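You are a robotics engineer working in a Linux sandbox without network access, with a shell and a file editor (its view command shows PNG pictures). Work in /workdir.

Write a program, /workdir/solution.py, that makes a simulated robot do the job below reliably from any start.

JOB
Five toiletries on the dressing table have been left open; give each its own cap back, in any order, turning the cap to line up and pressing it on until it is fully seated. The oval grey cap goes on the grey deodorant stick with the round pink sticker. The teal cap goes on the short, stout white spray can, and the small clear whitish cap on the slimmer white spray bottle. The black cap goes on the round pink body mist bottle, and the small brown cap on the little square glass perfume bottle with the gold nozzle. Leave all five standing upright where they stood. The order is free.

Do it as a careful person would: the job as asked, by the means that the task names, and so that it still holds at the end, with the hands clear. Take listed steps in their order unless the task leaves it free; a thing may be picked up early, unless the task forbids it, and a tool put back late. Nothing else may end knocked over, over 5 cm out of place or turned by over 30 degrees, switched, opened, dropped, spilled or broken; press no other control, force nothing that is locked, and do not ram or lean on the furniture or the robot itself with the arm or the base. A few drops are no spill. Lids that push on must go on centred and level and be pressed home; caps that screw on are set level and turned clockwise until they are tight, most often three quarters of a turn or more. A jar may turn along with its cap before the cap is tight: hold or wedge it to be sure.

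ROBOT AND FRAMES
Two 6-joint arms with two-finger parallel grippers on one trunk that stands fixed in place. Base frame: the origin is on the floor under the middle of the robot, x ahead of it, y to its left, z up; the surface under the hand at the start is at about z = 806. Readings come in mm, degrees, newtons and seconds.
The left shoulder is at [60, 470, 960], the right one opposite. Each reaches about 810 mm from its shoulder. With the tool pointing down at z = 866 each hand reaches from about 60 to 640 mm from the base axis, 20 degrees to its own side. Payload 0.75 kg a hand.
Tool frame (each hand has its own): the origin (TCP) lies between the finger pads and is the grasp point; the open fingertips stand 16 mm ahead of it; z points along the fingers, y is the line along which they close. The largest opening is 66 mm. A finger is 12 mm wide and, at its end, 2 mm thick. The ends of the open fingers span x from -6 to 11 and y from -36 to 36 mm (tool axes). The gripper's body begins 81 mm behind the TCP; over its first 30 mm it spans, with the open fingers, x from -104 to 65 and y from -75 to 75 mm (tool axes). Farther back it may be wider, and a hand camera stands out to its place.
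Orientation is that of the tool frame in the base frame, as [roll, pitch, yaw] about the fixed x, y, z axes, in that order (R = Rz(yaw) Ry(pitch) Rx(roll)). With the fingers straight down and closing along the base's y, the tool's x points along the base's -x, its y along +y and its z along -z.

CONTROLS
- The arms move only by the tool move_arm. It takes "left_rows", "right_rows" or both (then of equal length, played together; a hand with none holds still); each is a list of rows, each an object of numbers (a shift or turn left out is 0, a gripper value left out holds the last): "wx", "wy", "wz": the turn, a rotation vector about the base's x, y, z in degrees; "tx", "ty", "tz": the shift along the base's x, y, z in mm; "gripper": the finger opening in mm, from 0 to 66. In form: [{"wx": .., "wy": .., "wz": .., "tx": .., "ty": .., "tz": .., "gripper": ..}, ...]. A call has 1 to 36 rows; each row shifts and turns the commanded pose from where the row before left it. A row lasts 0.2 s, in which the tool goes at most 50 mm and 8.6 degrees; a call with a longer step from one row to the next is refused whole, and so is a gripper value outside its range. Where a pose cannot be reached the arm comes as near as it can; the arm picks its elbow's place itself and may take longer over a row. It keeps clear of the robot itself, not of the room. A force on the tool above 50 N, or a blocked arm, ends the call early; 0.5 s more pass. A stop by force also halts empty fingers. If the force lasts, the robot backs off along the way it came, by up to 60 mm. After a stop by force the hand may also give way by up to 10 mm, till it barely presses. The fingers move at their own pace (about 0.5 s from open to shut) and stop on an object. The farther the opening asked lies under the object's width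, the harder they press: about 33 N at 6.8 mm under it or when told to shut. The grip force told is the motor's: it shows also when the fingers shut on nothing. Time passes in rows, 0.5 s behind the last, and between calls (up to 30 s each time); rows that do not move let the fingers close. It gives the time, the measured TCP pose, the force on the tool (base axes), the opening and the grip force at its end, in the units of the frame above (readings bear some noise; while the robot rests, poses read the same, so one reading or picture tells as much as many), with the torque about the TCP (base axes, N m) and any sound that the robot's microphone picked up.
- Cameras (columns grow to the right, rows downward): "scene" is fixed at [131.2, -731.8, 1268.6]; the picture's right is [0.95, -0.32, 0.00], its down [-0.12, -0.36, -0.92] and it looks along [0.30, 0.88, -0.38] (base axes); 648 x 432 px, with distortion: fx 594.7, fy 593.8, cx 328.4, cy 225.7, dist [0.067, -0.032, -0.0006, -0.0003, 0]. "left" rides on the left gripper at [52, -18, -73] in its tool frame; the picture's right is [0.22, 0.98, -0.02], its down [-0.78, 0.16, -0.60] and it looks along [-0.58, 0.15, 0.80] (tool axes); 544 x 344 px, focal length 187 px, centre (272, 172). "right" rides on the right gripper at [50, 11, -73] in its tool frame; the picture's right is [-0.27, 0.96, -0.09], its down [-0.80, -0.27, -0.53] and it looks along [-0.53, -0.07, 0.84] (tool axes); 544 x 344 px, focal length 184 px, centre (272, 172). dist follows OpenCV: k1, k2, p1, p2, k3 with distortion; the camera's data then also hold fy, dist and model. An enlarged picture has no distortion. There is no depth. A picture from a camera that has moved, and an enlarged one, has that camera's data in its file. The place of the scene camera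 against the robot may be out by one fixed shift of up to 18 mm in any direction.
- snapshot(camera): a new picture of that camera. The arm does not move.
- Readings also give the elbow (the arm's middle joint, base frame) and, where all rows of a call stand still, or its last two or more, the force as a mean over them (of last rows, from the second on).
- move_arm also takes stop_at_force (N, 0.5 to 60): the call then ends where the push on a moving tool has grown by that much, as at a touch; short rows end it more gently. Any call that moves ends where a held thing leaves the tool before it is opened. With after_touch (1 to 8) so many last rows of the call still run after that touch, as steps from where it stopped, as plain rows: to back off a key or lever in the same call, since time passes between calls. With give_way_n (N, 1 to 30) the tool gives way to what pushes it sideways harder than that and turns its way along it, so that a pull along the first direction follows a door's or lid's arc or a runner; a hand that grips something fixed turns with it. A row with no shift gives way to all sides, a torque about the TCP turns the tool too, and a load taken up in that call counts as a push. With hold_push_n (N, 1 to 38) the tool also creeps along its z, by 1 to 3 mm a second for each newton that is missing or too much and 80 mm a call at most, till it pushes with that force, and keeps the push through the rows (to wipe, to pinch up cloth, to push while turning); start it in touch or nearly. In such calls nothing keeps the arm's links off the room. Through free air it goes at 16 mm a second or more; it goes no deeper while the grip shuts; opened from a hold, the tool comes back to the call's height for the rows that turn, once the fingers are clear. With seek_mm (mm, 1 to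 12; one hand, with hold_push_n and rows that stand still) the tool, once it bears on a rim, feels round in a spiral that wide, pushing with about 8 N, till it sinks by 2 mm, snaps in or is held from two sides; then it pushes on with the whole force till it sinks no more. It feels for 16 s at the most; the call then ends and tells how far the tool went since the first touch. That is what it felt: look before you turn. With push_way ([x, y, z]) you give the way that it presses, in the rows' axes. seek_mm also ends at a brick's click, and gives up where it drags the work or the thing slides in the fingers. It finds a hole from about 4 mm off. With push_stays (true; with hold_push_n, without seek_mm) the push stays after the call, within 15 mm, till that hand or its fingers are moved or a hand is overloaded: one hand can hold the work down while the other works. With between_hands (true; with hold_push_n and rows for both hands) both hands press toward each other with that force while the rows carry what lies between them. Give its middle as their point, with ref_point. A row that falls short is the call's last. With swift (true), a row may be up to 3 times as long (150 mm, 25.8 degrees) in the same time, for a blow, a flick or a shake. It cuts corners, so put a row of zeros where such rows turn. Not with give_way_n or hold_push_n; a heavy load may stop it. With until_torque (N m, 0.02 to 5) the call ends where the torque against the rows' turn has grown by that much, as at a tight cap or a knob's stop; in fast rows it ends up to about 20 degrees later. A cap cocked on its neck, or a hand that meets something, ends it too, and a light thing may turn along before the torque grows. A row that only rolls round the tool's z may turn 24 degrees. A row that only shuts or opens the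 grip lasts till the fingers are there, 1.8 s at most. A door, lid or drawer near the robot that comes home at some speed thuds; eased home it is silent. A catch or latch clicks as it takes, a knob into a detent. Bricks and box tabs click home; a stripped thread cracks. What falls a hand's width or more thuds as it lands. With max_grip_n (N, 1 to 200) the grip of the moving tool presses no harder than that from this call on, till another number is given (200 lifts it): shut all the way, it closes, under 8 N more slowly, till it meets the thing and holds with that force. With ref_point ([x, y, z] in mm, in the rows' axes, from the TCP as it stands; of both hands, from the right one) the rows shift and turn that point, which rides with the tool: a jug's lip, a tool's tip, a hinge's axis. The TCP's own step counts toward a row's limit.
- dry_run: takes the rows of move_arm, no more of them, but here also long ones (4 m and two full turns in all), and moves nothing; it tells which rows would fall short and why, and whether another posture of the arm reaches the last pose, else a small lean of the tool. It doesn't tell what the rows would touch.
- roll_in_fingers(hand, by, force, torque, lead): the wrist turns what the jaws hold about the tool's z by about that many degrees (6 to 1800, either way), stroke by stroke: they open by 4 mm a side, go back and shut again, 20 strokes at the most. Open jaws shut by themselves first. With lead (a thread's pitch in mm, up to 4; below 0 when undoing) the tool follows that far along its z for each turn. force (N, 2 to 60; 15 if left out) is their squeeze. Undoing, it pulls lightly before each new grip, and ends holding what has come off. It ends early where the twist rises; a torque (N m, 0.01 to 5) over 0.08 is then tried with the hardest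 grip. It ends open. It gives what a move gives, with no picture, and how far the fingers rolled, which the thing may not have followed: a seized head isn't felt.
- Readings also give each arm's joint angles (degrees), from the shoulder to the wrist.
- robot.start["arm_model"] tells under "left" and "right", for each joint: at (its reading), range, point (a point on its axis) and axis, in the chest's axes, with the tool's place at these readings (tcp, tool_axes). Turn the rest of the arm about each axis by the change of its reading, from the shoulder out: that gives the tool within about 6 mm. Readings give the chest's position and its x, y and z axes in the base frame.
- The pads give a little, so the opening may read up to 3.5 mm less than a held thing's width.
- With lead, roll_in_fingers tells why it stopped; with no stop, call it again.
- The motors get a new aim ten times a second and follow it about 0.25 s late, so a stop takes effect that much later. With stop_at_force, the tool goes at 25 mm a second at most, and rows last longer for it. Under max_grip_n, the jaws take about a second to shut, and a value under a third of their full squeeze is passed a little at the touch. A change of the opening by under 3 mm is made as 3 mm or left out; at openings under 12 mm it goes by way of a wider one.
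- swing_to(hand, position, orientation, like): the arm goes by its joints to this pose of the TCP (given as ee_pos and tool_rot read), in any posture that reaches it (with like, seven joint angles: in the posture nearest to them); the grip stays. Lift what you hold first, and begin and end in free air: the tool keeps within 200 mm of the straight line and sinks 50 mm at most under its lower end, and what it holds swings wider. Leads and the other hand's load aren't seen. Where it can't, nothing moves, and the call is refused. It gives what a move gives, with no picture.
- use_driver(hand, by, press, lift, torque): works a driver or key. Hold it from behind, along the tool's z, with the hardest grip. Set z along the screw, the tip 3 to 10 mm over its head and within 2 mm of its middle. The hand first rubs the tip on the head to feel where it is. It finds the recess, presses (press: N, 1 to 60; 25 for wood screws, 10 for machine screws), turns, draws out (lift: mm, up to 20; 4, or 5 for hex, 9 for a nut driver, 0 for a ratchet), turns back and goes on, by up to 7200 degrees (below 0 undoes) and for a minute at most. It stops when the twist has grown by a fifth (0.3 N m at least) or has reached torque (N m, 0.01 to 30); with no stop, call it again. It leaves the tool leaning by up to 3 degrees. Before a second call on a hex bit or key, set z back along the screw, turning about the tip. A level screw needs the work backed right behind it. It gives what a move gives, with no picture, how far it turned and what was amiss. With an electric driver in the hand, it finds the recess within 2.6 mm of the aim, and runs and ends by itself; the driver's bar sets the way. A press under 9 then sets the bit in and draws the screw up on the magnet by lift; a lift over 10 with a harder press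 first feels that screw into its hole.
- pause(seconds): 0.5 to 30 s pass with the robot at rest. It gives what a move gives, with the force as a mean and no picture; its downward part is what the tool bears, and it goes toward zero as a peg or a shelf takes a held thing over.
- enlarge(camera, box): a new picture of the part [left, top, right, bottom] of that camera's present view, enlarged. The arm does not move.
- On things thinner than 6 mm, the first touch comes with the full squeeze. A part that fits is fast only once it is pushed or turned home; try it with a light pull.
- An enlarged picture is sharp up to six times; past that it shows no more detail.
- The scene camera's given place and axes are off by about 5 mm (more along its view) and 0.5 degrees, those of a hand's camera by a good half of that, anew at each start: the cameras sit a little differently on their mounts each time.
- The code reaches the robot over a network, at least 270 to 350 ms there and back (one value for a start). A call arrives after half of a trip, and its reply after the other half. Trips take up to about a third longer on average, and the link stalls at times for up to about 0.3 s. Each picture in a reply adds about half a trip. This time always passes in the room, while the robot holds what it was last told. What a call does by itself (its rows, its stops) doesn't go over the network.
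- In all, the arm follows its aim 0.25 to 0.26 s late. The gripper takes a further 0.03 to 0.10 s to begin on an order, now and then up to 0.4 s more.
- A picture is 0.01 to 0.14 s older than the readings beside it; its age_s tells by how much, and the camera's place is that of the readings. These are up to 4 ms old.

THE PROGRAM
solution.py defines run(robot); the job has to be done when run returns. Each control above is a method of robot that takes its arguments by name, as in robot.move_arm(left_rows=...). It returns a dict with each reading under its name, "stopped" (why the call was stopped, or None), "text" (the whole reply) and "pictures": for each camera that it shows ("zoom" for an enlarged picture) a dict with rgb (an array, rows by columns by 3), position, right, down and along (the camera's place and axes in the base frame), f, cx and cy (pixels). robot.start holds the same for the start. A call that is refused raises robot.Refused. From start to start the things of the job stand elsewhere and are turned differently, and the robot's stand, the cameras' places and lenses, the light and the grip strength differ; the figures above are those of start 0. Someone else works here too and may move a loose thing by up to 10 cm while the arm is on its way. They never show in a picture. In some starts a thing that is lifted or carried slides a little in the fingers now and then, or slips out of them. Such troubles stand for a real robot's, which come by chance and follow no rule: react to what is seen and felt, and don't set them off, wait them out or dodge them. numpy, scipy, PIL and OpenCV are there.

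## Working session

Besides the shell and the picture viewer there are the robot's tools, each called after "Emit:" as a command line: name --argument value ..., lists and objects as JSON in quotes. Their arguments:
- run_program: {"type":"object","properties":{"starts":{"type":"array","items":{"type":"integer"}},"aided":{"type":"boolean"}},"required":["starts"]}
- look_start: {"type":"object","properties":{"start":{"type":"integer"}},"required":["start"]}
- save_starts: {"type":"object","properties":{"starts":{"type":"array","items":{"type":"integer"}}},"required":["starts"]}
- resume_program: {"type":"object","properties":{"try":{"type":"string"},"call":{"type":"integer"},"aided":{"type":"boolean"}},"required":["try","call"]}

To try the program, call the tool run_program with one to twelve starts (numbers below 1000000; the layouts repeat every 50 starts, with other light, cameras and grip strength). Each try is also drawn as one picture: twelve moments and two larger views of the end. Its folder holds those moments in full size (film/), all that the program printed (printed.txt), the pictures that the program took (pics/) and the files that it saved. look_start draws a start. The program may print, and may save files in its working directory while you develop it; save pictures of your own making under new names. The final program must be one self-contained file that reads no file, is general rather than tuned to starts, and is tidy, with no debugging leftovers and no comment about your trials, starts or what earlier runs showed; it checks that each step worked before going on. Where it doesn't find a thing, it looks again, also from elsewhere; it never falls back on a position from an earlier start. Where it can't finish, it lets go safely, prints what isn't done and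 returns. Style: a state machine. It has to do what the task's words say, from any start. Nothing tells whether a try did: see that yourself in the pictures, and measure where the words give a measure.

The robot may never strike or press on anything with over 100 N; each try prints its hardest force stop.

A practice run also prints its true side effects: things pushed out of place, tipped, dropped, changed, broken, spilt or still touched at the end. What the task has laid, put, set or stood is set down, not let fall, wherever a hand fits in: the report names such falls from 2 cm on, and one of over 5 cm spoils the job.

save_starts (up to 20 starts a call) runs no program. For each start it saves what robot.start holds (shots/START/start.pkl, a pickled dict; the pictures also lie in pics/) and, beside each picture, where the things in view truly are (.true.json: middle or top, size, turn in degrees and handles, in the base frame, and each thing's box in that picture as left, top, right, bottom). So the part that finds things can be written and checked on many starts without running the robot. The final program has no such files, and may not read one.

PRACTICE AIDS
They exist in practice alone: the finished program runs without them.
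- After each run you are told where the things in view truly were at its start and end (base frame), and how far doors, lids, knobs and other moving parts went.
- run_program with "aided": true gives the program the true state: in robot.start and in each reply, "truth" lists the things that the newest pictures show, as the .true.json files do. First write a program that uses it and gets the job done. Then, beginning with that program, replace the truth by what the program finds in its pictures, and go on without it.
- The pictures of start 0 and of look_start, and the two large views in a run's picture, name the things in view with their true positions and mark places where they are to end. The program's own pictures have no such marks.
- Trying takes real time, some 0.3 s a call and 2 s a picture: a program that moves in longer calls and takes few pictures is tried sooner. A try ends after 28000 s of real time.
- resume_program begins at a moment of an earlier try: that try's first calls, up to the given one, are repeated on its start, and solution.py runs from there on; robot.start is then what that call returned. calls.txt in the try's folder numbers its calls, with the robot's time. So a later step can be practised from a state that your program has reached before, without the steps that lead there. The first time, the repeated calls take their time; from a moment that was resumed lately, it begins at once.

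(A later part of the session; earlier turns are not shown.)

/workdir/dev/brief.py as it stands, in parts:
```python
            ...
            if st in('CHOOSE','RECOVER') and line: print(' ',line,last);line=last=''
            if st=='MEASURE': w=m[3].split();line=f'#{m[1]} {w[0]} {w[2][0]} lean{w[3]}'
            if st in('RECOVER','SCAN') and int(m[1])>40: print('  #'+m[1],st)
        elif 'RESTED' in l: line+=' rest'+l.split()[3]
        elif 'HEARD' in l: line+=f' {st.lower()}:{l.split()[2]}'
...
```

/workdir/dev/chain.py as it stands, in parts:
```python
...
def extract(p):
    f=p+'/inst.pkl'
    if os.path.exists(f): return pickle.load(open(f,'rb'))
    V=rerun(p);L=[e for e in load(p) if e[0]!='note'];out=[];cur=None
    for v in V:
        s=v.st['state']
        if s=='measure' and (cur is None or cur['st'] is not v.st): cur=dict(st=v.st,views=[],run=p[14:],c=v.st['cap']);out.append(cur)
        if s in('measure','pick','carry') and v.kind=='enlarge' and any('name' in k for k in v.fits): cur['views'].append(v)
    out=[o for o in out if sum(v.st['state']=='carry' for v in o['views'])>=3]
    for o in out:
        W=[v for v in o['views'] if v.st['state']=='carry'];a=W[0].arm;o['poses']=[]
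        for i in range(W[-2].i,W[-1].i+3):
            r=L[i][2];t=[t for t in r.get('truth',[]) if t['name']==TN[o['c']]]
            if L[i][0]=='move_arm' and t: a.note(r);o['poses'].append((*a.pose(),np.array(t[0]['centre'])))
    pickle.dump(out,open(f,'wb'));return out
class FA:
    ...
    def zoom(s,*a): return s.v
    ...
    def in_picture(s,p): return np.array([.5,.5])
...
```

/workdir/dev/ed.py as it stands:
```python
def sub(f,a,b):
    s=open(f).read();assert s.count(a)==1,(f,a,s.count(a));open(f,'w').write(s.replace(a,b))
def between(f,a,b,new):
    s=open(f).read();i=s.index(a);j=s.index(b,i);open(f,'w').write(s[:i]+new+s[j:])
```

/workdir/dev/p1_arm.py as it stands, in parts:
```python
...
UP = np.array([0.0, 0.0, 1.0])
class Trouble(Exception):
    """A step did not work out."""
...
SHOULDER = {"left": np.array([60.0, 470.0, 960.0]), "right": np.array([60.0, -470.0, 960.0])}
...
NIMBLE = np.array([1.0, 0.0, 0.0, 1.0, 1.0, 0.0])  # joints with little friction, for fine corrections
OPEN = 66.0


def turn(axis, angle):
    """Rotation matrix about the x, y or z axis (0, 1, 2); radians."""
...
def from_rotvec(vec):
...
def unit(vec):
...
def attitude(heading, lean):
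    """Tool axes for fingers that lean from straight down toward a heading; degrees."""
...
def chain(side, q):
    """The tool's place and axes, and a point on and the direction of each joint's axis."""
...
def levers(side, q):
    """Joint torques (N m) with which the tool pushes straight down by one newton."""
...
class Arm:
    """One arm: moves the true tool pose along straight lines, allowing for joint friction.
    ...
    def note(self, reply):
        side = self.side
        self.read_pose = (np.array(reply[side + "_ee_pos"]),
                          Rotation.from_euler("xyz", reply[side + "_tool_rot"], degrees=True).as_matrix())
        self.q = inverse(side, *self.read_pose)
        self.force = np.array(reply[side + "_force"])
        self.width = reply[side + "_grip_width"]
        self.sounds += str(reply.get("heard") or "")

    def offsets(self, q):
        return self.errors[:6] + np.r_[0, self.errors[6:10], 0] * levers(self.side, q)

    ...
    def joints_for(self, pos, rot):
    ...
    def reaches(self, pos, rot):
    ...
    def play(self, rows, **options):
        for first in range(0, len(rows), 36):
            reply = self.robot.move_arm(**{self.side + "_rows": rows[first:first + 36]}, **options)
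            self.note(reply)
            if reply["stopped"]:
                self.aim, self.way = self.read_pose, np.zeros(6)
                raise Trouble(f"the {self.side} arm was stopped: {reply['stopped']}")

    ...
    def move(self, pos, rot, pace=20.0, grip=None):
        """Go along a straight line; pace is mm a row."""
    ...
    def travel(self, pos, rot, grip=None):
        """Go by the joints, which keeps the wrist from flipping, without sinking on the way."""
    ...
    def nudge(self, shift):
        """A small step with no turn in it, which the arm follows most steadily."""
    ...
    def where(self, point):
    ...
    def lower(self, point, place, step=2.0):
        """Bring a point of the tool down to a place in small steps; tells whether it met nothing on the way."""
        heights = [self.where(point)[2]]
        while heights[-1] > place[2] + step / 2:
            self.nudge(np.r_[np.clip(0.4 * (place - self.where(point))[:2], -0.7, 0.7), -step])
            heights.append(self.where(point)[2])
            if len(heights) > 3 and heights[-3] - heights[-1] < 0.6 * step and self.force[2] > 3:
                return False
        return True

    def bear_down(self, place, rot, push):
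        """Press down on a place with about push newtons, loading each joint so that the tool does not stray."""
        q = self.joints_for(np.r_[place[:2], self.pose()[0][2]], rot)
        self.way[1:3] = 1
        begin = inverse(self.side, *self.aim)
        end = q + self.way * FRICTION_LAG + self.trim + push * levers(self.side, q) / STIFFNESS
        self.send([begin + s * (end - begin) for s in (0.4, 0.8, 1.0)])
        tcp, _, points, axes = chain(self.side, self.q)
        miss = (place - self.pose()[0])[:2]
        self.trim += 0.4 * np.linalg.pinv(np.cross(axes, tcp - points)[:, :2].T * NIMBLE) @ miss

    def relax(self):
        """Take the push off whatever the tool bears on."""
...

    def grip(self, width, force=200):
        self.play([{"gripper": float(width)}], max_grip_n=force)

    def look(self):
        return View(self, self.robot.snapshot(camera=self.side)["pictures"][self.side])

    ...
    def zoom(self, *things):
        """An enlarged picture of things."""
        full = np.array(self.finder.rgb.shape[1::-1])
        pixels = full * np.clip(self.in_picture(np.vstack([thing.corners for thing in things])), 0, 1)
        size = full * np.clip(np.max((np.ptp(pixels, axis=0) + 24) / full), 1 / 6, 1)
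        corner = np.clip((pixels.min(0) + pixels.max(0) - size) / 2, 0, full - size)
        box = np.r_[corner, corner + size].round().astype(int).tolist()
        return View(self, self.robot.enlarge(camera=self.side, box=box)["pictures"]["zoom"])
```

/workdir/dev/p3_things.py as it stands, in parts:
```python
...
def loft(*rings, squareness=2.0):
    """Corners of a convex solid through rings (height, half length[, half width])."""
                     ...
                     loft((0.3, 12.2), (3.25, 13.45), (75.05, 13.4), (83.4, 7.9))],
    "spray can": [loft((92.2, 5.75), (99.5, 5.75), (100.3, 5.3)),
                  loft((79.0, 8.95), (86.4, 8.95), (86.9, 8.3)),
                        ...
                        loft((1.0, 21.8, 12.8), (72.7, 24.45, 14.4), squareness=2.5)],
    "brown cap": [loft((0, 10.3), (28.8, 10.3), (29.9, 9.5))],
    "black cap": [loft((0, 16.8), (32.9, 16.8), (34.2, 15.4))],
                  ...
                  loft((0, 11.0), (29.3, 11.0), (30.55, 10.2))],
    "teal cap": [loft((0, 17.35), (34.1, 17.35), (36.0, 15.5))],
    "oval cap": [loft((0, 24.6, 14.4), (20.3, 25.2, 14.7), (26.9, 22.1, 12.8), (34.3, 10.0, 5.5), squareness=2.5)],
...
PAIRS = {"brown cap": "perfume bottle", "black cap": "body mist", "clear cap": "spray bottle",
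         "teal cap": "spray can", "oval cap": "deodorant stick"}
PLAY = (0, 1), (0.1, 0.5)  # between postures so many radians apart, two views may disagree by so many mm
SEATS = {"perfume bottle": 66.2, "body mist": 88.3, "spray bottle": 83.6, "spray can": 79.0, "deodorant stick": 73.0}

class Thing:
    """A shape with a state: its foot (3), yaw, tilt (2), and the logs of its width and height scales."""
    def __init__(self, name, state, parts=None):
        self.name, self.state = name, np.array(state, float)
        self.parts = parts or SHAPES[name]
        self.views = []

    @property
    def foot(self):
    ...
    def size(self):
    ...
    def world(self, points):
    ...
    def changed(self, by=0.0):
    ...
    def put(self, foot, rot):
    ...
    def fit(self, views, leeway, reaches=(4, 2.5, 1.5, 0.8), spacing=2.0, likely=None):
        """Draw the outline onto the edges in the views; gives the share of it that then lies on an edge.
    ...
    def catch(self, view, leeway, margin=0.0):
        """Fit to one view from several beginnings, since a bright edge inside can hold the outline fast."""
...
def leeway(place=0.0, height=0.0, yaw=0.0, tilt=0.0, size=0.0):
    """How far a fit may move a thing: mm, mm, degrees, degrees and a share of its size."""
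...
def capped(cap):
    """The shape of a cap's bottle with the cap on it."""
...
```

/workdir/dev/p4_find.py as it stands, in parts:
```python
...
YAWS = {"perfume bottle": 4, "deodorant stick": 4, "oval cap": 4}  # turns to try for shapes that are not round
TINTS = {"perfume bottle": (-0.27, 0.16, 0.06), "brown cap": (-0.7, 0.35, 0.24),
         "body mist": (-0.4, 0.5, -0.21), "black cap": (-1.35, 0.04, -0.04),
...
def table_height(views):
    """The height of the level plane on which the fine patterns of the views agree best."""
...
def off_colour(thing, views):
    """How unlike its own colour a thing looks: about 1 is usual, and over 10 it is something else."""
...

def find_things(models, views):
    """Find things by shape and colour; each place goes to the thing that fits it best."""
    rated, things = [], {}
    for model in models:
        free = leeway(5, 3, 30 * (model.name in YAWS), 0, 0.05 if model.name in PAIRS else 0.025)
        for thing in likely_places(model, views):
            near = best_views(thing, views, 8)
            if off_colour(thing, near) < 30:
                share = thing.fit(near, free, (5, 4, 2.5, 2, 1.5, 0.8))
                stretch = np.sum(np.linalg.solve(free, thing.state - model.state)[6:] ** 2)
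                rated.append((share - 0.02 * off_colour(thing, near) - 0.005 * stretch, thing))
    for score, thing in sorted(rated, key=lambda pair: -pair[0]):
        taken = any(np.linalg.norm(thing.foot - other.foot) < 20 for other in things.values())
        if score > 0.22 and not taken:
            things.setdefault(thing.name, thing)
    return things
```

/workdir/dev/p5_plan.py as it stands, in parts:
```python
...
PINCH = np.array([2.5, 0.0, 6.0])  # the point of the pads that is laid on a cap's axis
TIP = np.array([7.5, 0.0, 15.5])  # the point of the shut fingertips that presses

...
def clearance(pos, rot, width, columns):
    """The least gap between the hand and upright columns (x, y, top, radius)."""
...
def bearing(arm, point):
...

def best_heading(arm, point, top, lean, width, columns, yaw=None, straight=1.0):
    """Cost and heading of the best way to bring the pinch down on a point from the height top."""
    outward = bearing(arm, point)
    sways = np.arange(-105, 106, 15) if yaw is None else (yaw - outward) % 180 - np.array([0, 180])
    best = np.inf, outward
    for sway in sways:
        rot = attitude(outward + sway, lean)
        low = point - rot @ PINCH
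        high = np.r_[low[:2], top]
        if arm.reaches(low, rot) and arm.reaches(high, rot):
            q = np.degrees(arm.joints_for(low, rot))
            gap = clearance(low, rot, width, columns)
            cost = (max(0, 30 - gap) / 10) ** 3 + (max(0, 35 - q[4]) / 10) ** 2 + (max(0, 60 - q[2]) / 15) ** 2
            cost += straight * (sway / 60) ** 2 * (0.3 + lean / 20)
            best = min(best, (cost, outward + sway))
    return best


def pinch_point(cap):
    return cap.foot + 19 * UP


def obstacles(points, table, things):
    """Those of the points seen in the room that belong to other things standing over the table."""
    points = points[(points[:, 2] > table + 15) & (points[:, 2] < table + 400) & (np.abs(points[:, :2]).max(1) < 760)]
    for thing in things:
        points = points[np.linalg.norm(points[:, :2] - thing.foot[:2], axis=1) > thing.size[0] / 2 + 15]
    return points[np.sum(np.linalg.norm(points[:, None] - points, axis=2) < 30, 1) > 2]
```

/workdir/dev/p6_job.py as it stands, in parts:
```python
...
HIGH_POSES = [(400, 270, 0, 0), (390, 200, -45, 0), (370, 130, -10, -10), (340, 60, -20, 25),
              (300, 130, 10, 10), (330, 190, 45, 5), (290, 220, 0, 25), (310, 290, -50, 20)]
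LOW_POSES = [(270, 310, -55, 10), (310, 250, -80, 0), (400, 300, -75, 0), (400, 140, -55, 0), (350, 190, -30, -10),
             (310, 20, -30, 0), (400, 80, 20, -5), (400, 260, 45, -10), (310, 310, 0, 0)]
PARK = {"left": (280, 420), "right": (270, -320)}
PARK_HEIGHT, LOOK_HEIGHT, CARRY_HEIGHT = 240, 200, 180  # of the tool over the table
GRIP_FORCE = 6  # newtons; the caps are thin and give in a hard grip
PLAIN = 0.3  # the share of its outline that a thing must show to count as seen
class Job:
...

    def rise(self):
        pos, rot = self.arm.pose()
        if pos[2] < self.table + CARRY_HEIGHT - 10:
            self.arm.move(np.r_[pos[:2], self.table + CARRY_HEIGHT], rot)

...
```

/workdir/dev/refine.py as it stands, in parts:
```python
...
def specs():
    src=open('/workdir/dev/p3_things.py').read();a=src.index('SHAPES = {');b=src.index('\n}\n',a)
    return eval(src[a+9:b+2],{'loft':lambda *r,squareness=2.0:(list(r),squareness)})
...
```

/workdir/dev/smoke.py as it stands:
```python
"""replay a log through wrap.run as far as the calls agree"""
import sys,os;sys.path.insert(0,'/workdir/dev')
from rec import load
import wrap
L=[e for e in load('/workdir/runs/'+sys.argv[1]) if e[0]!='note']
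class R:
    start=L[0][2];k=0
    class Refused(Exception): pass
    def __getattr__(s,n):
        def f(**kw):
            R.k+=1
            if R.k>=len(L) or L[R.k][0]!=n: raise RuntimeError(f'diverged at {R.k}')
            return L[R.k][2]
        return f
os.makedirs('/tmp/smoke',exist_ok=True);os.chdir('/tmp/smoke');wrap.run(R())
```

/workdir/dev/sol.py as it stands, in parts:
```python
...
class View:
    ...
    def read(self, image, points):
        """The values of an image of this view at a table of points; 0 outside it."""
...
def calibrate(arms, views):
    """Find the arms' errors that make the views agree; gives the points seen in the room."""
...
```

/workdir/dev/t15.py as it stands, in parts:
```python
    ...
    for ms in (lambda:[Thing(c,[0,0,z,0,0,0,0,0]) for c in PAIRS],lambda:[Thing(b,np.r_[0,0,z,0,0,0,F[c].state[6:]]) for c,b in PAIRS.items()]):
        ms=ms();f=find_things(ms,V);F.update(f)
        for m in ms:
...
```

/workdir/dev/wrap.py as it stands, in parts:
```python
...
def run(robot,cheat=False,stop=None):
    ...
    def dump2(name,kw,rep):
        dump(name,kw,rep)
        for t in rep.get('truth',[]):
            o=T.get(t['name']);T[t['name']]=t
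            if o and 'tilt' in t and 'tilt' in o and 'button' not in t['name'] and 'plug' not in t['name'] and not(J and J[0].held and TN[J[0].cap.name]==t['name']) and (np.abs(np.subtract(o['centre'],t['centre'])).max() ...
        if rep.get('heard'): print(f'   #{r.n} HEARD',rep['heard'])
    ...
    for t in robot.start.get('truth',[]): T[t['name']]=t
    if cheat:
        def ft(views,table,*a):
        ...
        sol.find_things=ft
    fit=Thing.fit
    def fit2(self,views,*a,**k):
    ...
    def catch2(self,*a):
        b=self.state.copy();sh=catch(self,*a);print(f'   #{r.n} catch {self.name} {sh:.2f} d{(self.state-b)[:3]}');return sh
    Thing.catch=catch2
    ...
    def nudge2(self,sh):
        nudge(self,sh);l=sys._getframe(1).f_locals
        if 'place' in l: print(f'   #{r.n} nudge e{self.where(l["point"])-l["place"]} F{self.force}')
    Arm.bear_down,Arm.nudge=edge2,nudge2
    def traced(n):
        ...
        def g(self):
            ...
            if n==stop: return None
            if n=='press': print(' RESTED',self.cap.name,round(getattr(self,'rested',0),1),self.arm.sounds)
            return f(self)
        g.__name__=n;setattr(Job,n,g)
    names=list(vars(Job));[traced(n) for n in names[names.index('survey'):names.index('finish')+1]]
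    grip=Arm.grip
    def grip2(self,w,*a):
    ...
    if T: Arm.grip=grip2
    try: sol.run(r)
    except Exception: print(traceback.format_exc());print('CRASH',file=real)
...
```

View /workdir/dev/m.png

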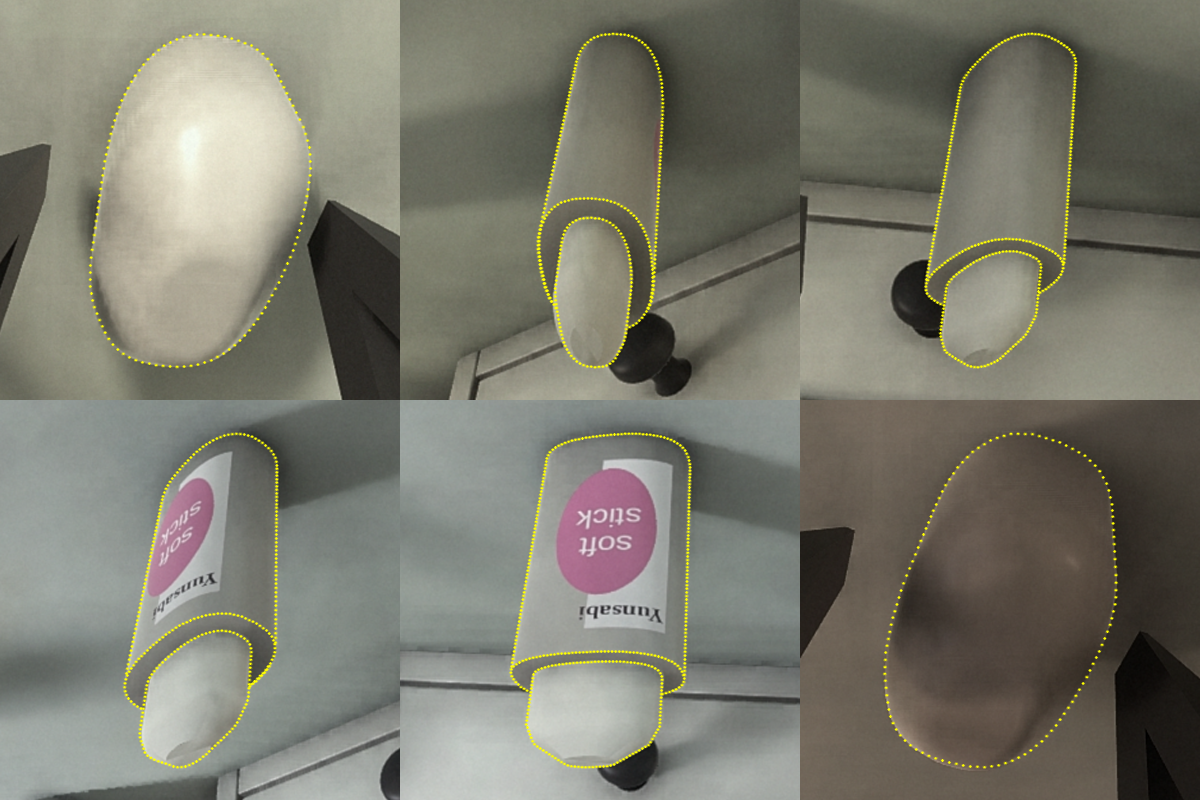

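```bash
cd /workdir/dev; python3 - <<'E'
from ed import *
f='p3_things.py'
between(f,'    "spray can": [','    "brown cap": [','''    "spray can": [loft((92.25, 5.7), (99.5, 5.75), (100.4, 5.2)),
                  loft((79.0, 8.9), (86.4, 8.95), (87.0, 8.4)),
                  loft((0.2, 16.15), (3.3, 17.4), (75.05, 17.3), (77.45, 15.05))],
    "deodorant stick": [loft((73.1, 18.3, 8.7), (87.8, 18.6, 8.5), (92.7, 16.4, 7.3), (98.6, 7.4, 3.7), squareness=2.5),
                        loft((73.1, 24.45, 14.2), squareness=2.5),
                        loft((1.7, 21.8, 12.85), (73.1, 24.4, 14.35), squareness=2.5)],
''')
between(f,'    "teal cap": [','}\nPAIRS','''    "teal cap": [loft((0, 17.25), (33.95, 17.2), (35.8, 15.85))],
    "oval cap": [loft((0, 24.45, 14.3), (20.85, 25.25, 14.6), (26.8, 22.3, 12.95), (35.4, 10.4, 5.75), squareness=2.5)],
''')
sub(f,'"deodorant stick": 73.0}','"deodorant stick": 73.4}')
sub(f,'        self.views = []\n','        self.views, self.shares = [], []  # its close pictures, and how much of its outline each showed\n')
f='p4_find.py'
sub(f,'def find_things(models, views):\n    """Find things by shape and colour; each place goes to the thing that fits it best."""',
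 'def find_things(models, views, misses):\n    """Find things by shape and colour; each place goes to the thing that fits it best.\n\n    misses are earlier finds that a close look did not bear out.\n    """')
sub(f,'                rated.append((share - 0.02 * off_colour(thing, near) - 0.005 * stretch, thing))',
'''                missed = sum(m.name == thing.name and np.linalg.norm(m.foot - thing.foot) < 12 for m in misses)
                rated.append((share - 0.02 * off_colour(thing, near) - 0.005 * stretch - 0.08 * missed, thing))''')
sub(f,'if score > 0.22 and not taken','if score > (0.22 if thing.name in SHEER else 0.33) and not taken')
sub(f,'TINTS = {','SHEER = "perfume bottle", "clear cap"  # their outlines are faint\nTINTS = {')
sub('t15.py','find_things(ms,V)','find_things(ms,V,[])')
f='p1_arm.py'
between(f,'        self.force = np.array','    def offsets(','''        self.force, self.moment = np.array(reply[side + "_force"]), np.array(reply[side + "_moment"])
        self.width = reply[side + "_grip_width"]

    def call(self, control, **arguments):
        reply = getattr(self.robot, control)(**arguments)
        self.sounds += str(reply.get("heard") or "")
        return reply

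    @property
    def load(self):
        """The downward push that the shoulder's torque stands for, its friction included."""
        pos, _, points, axes = chain(self.side, self.q)
        torque = axes[1] @ (np.cross(pos - points[1], self.force) / 1000 + self.moment)
        return -torque / levers(self.side, self.q)[1]

''')
sub(f,'self.robot.move_arm(**{','self.call("move_arm", **{')
sub(f,'self.robot.snapshot(camera','self.call("snapshot", camera')
sub(f,'self.robot.enlarge(camera','self.call("enlarge", camera')
sub(f,'OPEN = 66.0\n','OPEN = 66.0\nGRIP_FORCE = 6  # newtons; the caps are thin and give in a hard grip\nTOUCH = 8.5  # newtons; friction alone gives a lower load\n')
between(f,'        heights = [self.where(point)[2]]','    def bear_down(','''        miss = place - self.where(point)
        for _ in range(50):
            if miss[2] > -step * (1.2 if np.linalg.norm(miss[:2]) < 0.5 else 0.3):
                return True
            self.nudge(np.r_[np.clip(0.4 * miss[:2], -0.7, 0.7), np.clip(0.6 * miss[2], -step, -step / 2)])
            before, miss = miss, place - self.where(point)
            if self.load > TOUCH and miss[2] - before[2] < 0.4 * step:
                return False
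        raise Trouble(f"the {self.side} hand does not come down")

''')
between(f,'    def grip(','    def look(','''    def grip(self):
        self.play([{"gripper": 0.0}] * 2, max_grip_n=GRIP_FORCE)

    def release(self, width):
        """Open the fingers in rows that all but stand still, as the arm holds its place best in these."""
        self.play([{"tz": 0.02, "gripper": float(width)}] * 4)

''')
f='p6_job.py'
s=open(f).read();s=s[:s.index('GRIP_FORCE = 6')]+'''PLAIN = 0.4  # the share of its outline that a thing must show in a close picture
TRIES = 6  # for each cap
TROUBLES = 25  # in all


class Job:
    """A state machine: each state is a method that returns the next one, or raises Trouble."""

    def __init__(self, robot):
        self.arms = [Arm(robot, "left"), Arm(robot, "right")]
        self.table = self.room = None  # the height of the table top, and points of what else stands on it
        self.views, self.things, self.misses, self.homes = [], {}, [], {}
        self.scans, self.tries = 0, Counter()
        self.on, self.done = set(), set()  # caps that were set on their bottles, and those that have snapped home
        self.arm, self.cap, self.bottle = self.arms[0], None, None  # what is being worked with and on
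        self.scales = self.lean = self.headings = None
        self.held = None  # the place and axes of the held cap in the tool frame

    # Moving about.

    def park(self, arm):
        pos = np.r_[PARK[arm.side], self.table + PARK_HEIGHT]
        if np.linalg.norm(arm.pose()[0] - pos) > 30:
            arm.travel(pos, attitude(bearing(arm, pos), 0), None if self.held else OPEN)

    def rise(self, grip=None):
        pos, rot = self.arm.pose()
        self.arm.move(np.r_[pos[:2], max(pos[2], self.table + CARRY_HEIGHT)], rot, grip=grip)

    def columns(self, *but):
        """What stands in the way, as upright columns; of a tall thing the bare top may have gone unseen."""
        tops = np.where(self.room[:, 2] > self.table + 120, np.maximum(self.room[:, 2], self.table + 265),
                        self.room[:, 2] + 25)
        known = [[*thing.top, thing.size[0] / 2] for thing in self.things.values() if thing not in but]
        return np.vstack([np.c_[self.room[:, :2], tops, np.full(len(tops), 5)], *known])

    def holding_at(self, place, heading):
        """The tool pose that holds the cap level with its rim at a place; an oval cap is turned to the heading."""
        cap = self.carried()
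        rot = from_rotvec([-cap.state[4], -cap.state[5], 0]) @ self.arm.pose()[1]
        present = np.degrees(np.arctan2(-rot[0, 1], rot[1, 1]))
        rot = turn(2, np.radians(heading - lined_up(present, cap))) @ rot
        return place - rot @ self.held[0], rot

    @property
    def seat(self):
        return self.bottle.world(SEATS[self.bottle.name] * UP)

    @property
    def gape(self):
        return self.cap.size[1] + 18

    # Looking and listening.

    def look_from(self, arm, height, x, y, heading, lean):
        sign = np.sign(SHOULDER[arm.side][1])
        pos, rot = np.array([x, sign * y, height]), attitude(sign * heading, lean)
        for _ in range(40):
            if arm.reaches(pos, rot) and arm.joints_for(pos, rot)[2] > np.radians(40):
                arm.travel(pos, rot)
                return [arm.look()]
            pos[:2] += 5 * unit(SHOULDER[arm.side][:2] - pos[:2])
        return []

    def spot(self, thing, doubt=0.003):
        """Take a close picture of a thing, make sure that it is still there, and fit it to all its pictures."""
        if np.abs(self.arm.in_picture(thing.top - 30 * UP) - 0.5).max() > 0.49:
            return
        view = self.arm.zoom(thing, self.carried()) if self.held else self.arm.zoom(thing)
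        if self.held:
            self.check_hold(view)
        yaw, tilt, before = 8 * (thing.name in YAWS), 4 if thing.name in self.on else 0.3, thing.changed()
        share = thing.catch(view, leeway(2, 1.5, yaw, tilt, doubt), min(0.03 * len(thing.views), 0.15))
        moved = thing.views and (share < 0.7 * np.median(thing.shares) or np.linalg.norm(thing.top - before.top) > 3.5)
        if share < PLAIN or moved:
            self.misses.append(before)
            self.on.discard(thing.name)
            raise Trouble(f"the {thing.name} is not where it was")
        thing.views.append(view)
        thing.shares.append(share)
        likely = np.r_[thing.state[:4], 0, 0, self.scales]
        thing.fit(thing.views, leeway(4, 4, yaw, tilt, doubt), (2, 1.5, 1, 0.6), 1.0, likely)

    def look_round(self, thing, doubt):
        """Measure a thing from three sides; doubt is the share by which its size may be out."""
        back, lean = (65, 10) if thing.top[2] < self.table + 55 else (110, 20)
        thing.views, thing.shares = [], []
        for sway, far in ((-40, 1), (0, 1.7), (40, 1)):
            heading = bearing(self.arm, thing.foot) / 2 + sway
            pos = np.r_[thing.foot[:2], self.table + CARRY_HEIGHT] - back * far * turn(2, np.radians(heading))[:, 0]
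            pos, rot = np.maximum(pos, [260, -330, 0]), attitude(heading, lean * far)
            for _ in range(20):
                if self.arm.reaches(pos, rot) and clearance(pos, rot, OPEN, self.columns()) > 25:
                    self.arm.travel(pos, rot, OPEN)
                    self.spot(thing, doubt)
                    break
                pos[:2] += 5 * unit(SHOULDER[self.arm.side][:2] - pos[:2])

    def carried(self):
        """The cap, put where the hand now holds it."""
        pos, rot = self.arm.pose()
        self.cap.put(pos + rot @ self.held[0], rot @ self.held[1])
        return self.cap

    def gripped(self):
        return self.cap.size[1] / 2 < self.arm.width < self.gape - 5

    def note_hold(self):
        pos, rot = self.arm.pose()
        self.held = rot.T @ (self.cap.foot - pos), rot.T @ self.cap.rot

    def note_grip(self):
        """See where the shutting fingers have pushed the cap, which still stands on its ground."""
        self.note_hold()
        self.held[0][1] = 0
        free = leeway(1.0, 0.1, 3 * (self.cap.name in YAWS), 3 if self.cap.name in self.on else 0.5)
        free[6, 6] = 0.01
        if not self.gripped() or self.cap.catch(self.arm.zoom(self.carried()), free, 0.03) < 0.7 * PLAIN:
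            self.let_go()
            raise Trouble(f"the {self.cap.name} is not gripped")
        self.note_hold()

    def check_hold(self, view):
        """See how the cap sits in the fingers; it may have slid or turned between the pads."""
        kept, slid, across = self.cap.changed(), self.cap.changed(), unit(view.tool[1][:2, 1])
        tight = leeway(0.15, 0.15, 0.5 * (self.cap.name in YAWS), 0.2)
        loose = tight + leeway(3, 3)
        loose[:2, :2] -= 2.8 * np.outer(across, across)
        loose[4:6, 4:6] += np.radians(5) * np.outer(across, across)
        as_kept, as_slid = kept.fit([view], tight, (1.5, 1, 0.6), 1.5), slid.catch(view, loose)
        if not self.gripped() or max(as_kept, as_slid) < PLAIN:
            raise Trouble(f"the {self.cap.name} is not held properly")
        self.cap.state = (slid if as_slid > as_kept + 0.1 else kept).state
        self.note_hold()
        view.cover = ConvexHull(self.cap.changed([0, 0, -0.5, 0, 0, 0, 0.05, 0.03]).corners).equations

    def let_go(self):
        self.arm.release(self.gape)
        self.held = None

    def snapped(self):
        """Whether the cap has been heard to snap home, and not to pop off again."""
        return self.arm.sounds.rfind("snap") > self.arm.sounds.rfind("pop")

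    # The states.

    def survey(self):
        """Look round from high up to calibrate the arms and find the table top."""
        height = min(arm.pose()[0][2] for arm in self.arms)
        for poses in ([(320, 290, 0, 10)], HIGH_POSES):
            for arm in self.arms:
                for pose in poses:
                    self.views += self.look_from(arm, height, *pose)
        calibrate(self.arms, self.views)
        self.table = table_height(self.views)
        return self.scan

    def scan(self):
        """Look over the whole table, each time from other places, and find the bottles and caps."""
        views, poses = [], np.add(LOW_POSES, POSE_SHIFTS[self.scans % len(POSE_SHIFTS)])
        self.scans += 1
        for arm in self.arms:
            for pose in poses:
                views += self.look_from(arm, self.table + LOOK_HEIGHT, *pose)
        if self.room is None:
            views += self.views
            self.room = calibrate(self.arms, views)
        usual = np.r_[self.table * UP, np.zeros(5)]
        in_hand = {self.cap.name} if self.held else set()
        caps = find_things([Thing(name, usual) for name in PAIRS if name not in self.on | in_hand], views, self.misses)
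        bottles = [Thing(bottle, usual, capped(name) if name in self.on else None) for name, bottle in PAIRS.items()]
        for name, bottle in zip(PAIRS, bottles):
            bottle.state[6:] = caps.get(name, self.things.get(bottle.name, bottle)).state[6:]
        self.things = caps | find_things(bottles, views, self.misses)
        self.table = np.median([self.table] + [thing.foot[2] for thing in self.things.values()])
        self.room = obstacles(self.room, self.table, self.things.values())
        return self.put_down if self.held else self.choose

    def choose(self):
        """Choose a cap, the arm for it, and how the hand takes it and sets it on."""
        names = [name for name in PAIRS if name not in self.done and self.tries[name] < TRIES]
        if not names:
            return self.finish
        name = min(names, key=self.tries.__getitem__)
        self.tries[name] += 1
        if PAIRS[name] not in self.things:
            raise Trouble(f"the {PAIRS[name]} is not found")
        bottle = self.bottle = self.things[PAIRS[name]]
        if name not in self.things:
            self.on.add(name)
        cap = self.cap = self.things.get(name) or Thing(name, np.r_[self.seat, bottle.state[3:]])
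        top, plans = self.table + CARRY_HEIGHT, []
        for k, arm in enumerate(self.arms):
            arm.sounds = ""
            for lean in range(5, 51, 5):
                give = take = best_heading(arm, self.seat, bottle, top, lean, self.gape, self.columns(cap, bottle))
                if name not in self.on:
                    take = best_heading(arm, cap.foot, cap, top, lean, self.gape, self.columns(cap), 0.3)
                plans.append((take[0] + give[0] + ((lean - 15) / 25) ** 2, k, lean, (take[1], give[1])))
        cost, k, self.lean, self.headings = min(plans)
        if cost == np.inf:
            raise Trouble(f"neither arm reaches both the {name} and its bottle")
        self.arm = self.arms[k]
        self.park(self.arms[1 - k])
        return self.inspect if name in self.on else self.measure

    def measure(self):
        """Measure the bottle and its cap, which is made to the same scale."""
        self.scales = self.bottle.state[6:].copy()
        self.look_round(self.bottle, 0.03)
        self.scales = self.cap.state[6:] = self.bottle.state[6:].copy()
        self.look_round(self.cap, 0.005)
        return self.pick

    def inspect(self):
        """See how a cap that has not snapped home sits on its bottle; if askew, it comes off again."""
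        self.bottle.parts = self.bottle.parts[-1:]
        self.measure()
        off, tilt = self.cap.foot - self.seat, np.degrees(np.linalg.norm(self.cap.state[4:6]))
        return self.pick if np.linalg.norm(off[:2]) > 1.5 or tilt > 4 else self.press

    def pick(self):
        """Come down on the cap, looking at it on the way, grip it gently and lift it."""
        arm, cap = self.arm, self.cap
        for height in (self.table + CARRY_HEIGHT - 25 - cap.foot[2], 45, 12, 0):
            rot = attitude(lined_up(self.headings[0], cap), self.lean)
            pos = cap.foot + (PINCH_HEIGHT + height) * UP - rot @ PINCH
            if height > 45:
                arm.travel(pos, rot, self.gape)
            else:
                arm.move(pos, rot, pace=5 + height / 3)
            self.spot(cap, 0.005)
        self.scales = cap.state[6:].copy()
        self.homes.setdefault(cap.name, cap.foot[:2].copy())
        arm.grip()
        self.note_grip()
        self.rise()
        return self.recover if cap.name in self.on else self.carry

    def carry(self):
        """Bring the cap over its bottle."""
        del self.things[self.cap.name]
        rot = attitude(self.headings[1], self.lean)
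        self.arm.travel(np.r_[(self.seat - rot @ self.held[0])[:2], self.table + CARRY_HEIGHT], rot)
        self.spot(self.bottle)
        return self.line_up

    def line_up(self):
        """Line the cap up just over the nozzle, by pictures that show both."""
        arm, cap, bottle = self.arm, self.cap, self.bottle
        for attempt in range(6):
            for gap in (36, 18):
                arm.move(*self.holding_at(bottle.top + gap * UP, lined_up(self.headings[1], bottle)), pace=gap / 3)
                self.spot(bottle)
            free = arm.lower(self.held[0], bottle.top + 5 * UP)
            self.spot(bottle)
            off, tilt = np.linalg.norm((cap.foot - bottle.top)[:2]), np.degrees(np.linalg.norm(cap.state[4:6]))
            if free and off < 0.9 + 0.1 * attempt and tilt < 3:
                return self.set_on
        raise Trouble(f"the {cap.name} does not line up")

    def set_on(self):
        """Lower the cap until it rests, and let go."""
        arm, rot = self.arm, self.arm.pose()[1]
        self.on.add(self.cap.name)
        arm.lower(self.held[0], self.seat + UP)
        self.let_go()
        arm.move(arm.pose()[0] + 45 * UP, rot, pace=8)
        self.cap.put(self.seat + UP, turn(2, self.bottle.state[3]))
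        if not self.snapped() and self.cap.catch(arm.zoom(self.cap), leeway(1.5, 0.7, 0, 1), 0.1) < 0.7 * PLAIN:
            raise Trouble(f"the {self.cap.name} has not settled on its bottle")
        return self.press

    def press(self):
        """Press on the middle of the cap with the shut fingertips, ever harder, until it snaps home."""
        arm, top = self.arm, self.cap.top
        if not self.snapped():
            rot = attitude(self.headings[1], self.lean)
            arm.travel(top + 60 * UP - rot @ TIP, rot)
            arm.move(top + 16 * UP - rot @ TIP, rot, pace=6, grip=0)
            arm.lower(TIP, top + UP)
            for push in range(3, 43, 3):
                if self.snapped() or np.linalg.norm(arm.force) > 43 or arm.where(TIP)[2] < self.seat[2] + self.cap.size[2] - 4:
                    break
                arm.bear_down(top - rot @ TIP, rot, push)
            arm.relax()
        return self.confirm

    def confirm(self):
        """With the hand clear, make sure that the cap has snapped home and that the bottle stands with it on."""
        bottle = self.bottle
        self.rise(OPEN)
        if not self.snapped():
            raise Trouble(f"the {self.cap.name} has not snapped home")
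        self.done.add(self.cap.name)
        bottle.parts = capped(self.cap.name)
        if bottle.catch(self.arm.zoom(bottle), leeway(2, 1), 0.05) < 0.7 * PLAIN:
            raise Trouble(f"the {bottle.name} is not where it was")
        return self.choose

    def put_down(self):
        """Stand the held cap on a free spot of the table, near where it came from."""
        arm, cap, top, plans = self.arm, self.cap, self.table + CARRY_HEIGHT, []
        for shift in ((0, 0), (0, 35), (0, -35), (35, 0), (35, 35), (35, -35), (0, 70), (0, -70)):
            place = (*(self.homes[cap.name] + shift), self.table)
            cost, heading = best_heading(arm, np.array(place), None, top, self.lean, self.gape, self.columns(), 0.3)
            plans.append((cost + np.hypot(*shift) / 15, heading, place))
        _, heading, place = min(plans)
        arm.travel(*self.holding_at(place + (CARRY_HEIGHT - 25) * UP, heading))
        arm.move(*self.holding_at(place + 20 * UP, heading), pace=12)
        arm.lower(self.held[0], place - 4 * UP)
        self.things[cap.name] = self.carried()
        cap.put(np.r_[cap.foot[:2], self.table], turn(2, cap.state[3]))
        self.let_go()
        self.rise()
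        return self.choose

    def recover(self):
        """Get the hands clear and look at everything anew."""
        if self.table is None:
            return self.survey
        if self.held and (self.snapped() or not self.gripped()):
            self.let_go()
        if self.held:
            self.on.discard(self.cap.name)
        elif self.snapped():
            self.done.add(self.cap.name)
        self.rise()
        self.park(self.arm)
        return self.scan

    def finish(self):
        for arm in self.arms:
            self.park(arm)

    def report(self):
        for name, bottle in PAIRS.items():
            if name not in self.done:
                print(f"Not done: the {name} is not seated on the {bottle}.")
            elif bottle not in self.things:
                print(f"Not sure: the {bottle} got its cap, but is no longer seen standing.")


def run(robot):
    job = Job(robot)
    state, troubles = job.survey, 0
    while state and troubles < TROUBLES:
        try:
            state = state()
        except (Trouble, robot.Refused) as trouble:
            print(f"Trouble: {trouble}.")
            state, troubles = job.recover, troubles + 1
    job.report()
'''
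s=s.replace('PARK = {','POSE_SHIFTS = [(0, 0, 0, 0), (-20, -30, 12, 5), (-10, -12, -12, -3)]\nPARK = {')
open(f,'w').write(s)
f='p5_plan.py'
between(f,'def best_heading(','        high = np.r_','''def lined_up(heading, thing):
    """The nearest heading that runs along an oval thing; for others any heading will do."""
    return heading + (np.degrees(thing.state[3]) - heading + 90) % 180 - 90 if thing and thing.name in OVAL else heading


def best_heading(arm, place, thing, top, lean, width, columns, straight=1.0):
    """Cost and heading of the best way to hold a cap at a place, in line with a thing, coming from the height top."""
    outward = bearing(arm, place)
    best = np.inf, outward
    for sway in {lined_up(outward + sway, thing) - outward for sway in range(-105, 106, 15)}:
        rot = attitude(outward + sway, lean)
        low = place + PINCH_HEIGHT * UP - rot @ PINCH
''')
between(f,'def pinch_point(','def obstacles(','')
sub(f,'TIP = np','PINCH_HEIGHT = 19  # over the cap\'s rim\nOVAL = "oval cap", "deodorant stick"\nTIP = np')
f='wrap.py'
between(f,'    grip=Arm.grip','    try: sol.run','''    let=Job.let_go
    def let2(self):
        p=self.carried().foot.copy();r.note(rest=1,cap=self.cap.state.copy());let(self)
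        print(' RESTED',self.cap.name,round(p[2]-self.seat[2],1),'off',(p-self.seat)[:2],self.arm.sounds,'width',self.arm.width)
    Job.let_go=let2
    rel=Arm.release
    def rel2(self,w):
        p=self.pose()[0];rel(self,w);print(f'   #{r.n} release moved',self.pose()[0]-p)
    Arm.release=rel2
''')
between(f,"            if n=='press': print","            return f(self)","")
between(f,"    if cheat:","    fit=Thing.fit","")
sub(f,'l["place"]} F{self.force}','l["place"]} L{self.load:.1f}')
E
sed -i "s/s=v.st\['state'\]/s=v.st['state'].replace('line_up','carry')/g; s/v.st\['state'\]=='carry'/v.st['state'] in('carry','line_up')/g" chain.py; sed -i "s/print(f'   #{r.n} catch {self.name} {sh:.2f} d{(self.state-b)\[:3\]}');return sh/who=sys._getframe(1).f_code.co_name;print(f'   #{r.n} catch {who} {self.name} {sh:.2f} d{(self.state-b)[:3]} {np.degrees(self.state[4:6]).round()}');who=='spot' or r.note(fit=who,name=self.name,state=self.state.copy(),share=sh,n=1);return sh/" wrap.py; python3 build.py; python3 smoke.py 021_start8; tail -22 /tmp/smoke/out.txt | cut -c1-150 | grep -v '^    '
```

```text
long 1105
CRASH
done 0 
  File "/workdir/dev/sol.py", line 1077, in line_up
  File "/workdir/dev/sol.py", line 229, in lower
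  File "/workdir/dev/wrap.py", line 35, in nudge2
  File "/workdir/dev/sol.py", line 217, in nudge
  File "/workdir/dev/sol.py", line 166, in play
  File "/workdir/dev/sol.py", line 134, in call
  File "/workdir/dev/rec.py", line 19, in call
  File "/workdir/dev/smoke.py", line 12, in f
RuntimeError: diverged at 107
```

```bash
cd /workdir/dev; python3 - <<'E'
from ed import *
f='p6_job.py'
sub(f,'''                if self.snapped() or np.linalg.norm(arm.force) > 43 or arm.where(TIP)[2] < self.seat[2] + self.cap.size[2] - 4:
''','''                slipped = arm.where(TIP)[2] < self.seat[2] + self.cap.size[2] - 4
                if self.snapped() or slipped or np.linalg.norm(arm.force) > 43:
''')
sub(f,'self.rise(OPEN)','self.rise()');sub(f,'def rise(self, grip=None)','def rise(self)');sub(f,'CARRY_HEIGHT)], rot, grip=grip)','CARRY_HEIGHT)], rot)')
sub(f,'TROUBLES = 25  # in all\n','')
between(f,'    state, troubles = job.survey, 0','    job.report()','''    state, troubles = job.survey, 0
    while state and troubles < TRIES:
        if state == job.choose:
            troubles = 0
        try:
            state = state()
        except (Trouble, robot.Refused) as trouble:
            print(f"Trouble: {trouble}.")
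            state, troubles = job.recover, troubles + 1
''')
f='brief.py'
sub(f,"if st=='MEASURE': w","if st=='LINE_UP': lu=int(m[1])\n            if st=='SET_ON': line+=f' lu{int(m[1])-lu}'\n            if st=='MEASURE': w")
sub(f,"line+=' rest'+l.split()[3]","line+=' rest'+l.split()[3]+' off%.1f'%sum(float(x)**2 for x in re.search(r'\\[(.*?)\\]',l)[1].split())**.5")
E
python3 build.py; python3 smoke.py 021_start8; tail -2 /tmp/smoke/out.txt
```

```text
CRASH
done 0 
RuntimeError: diverged at 107
```

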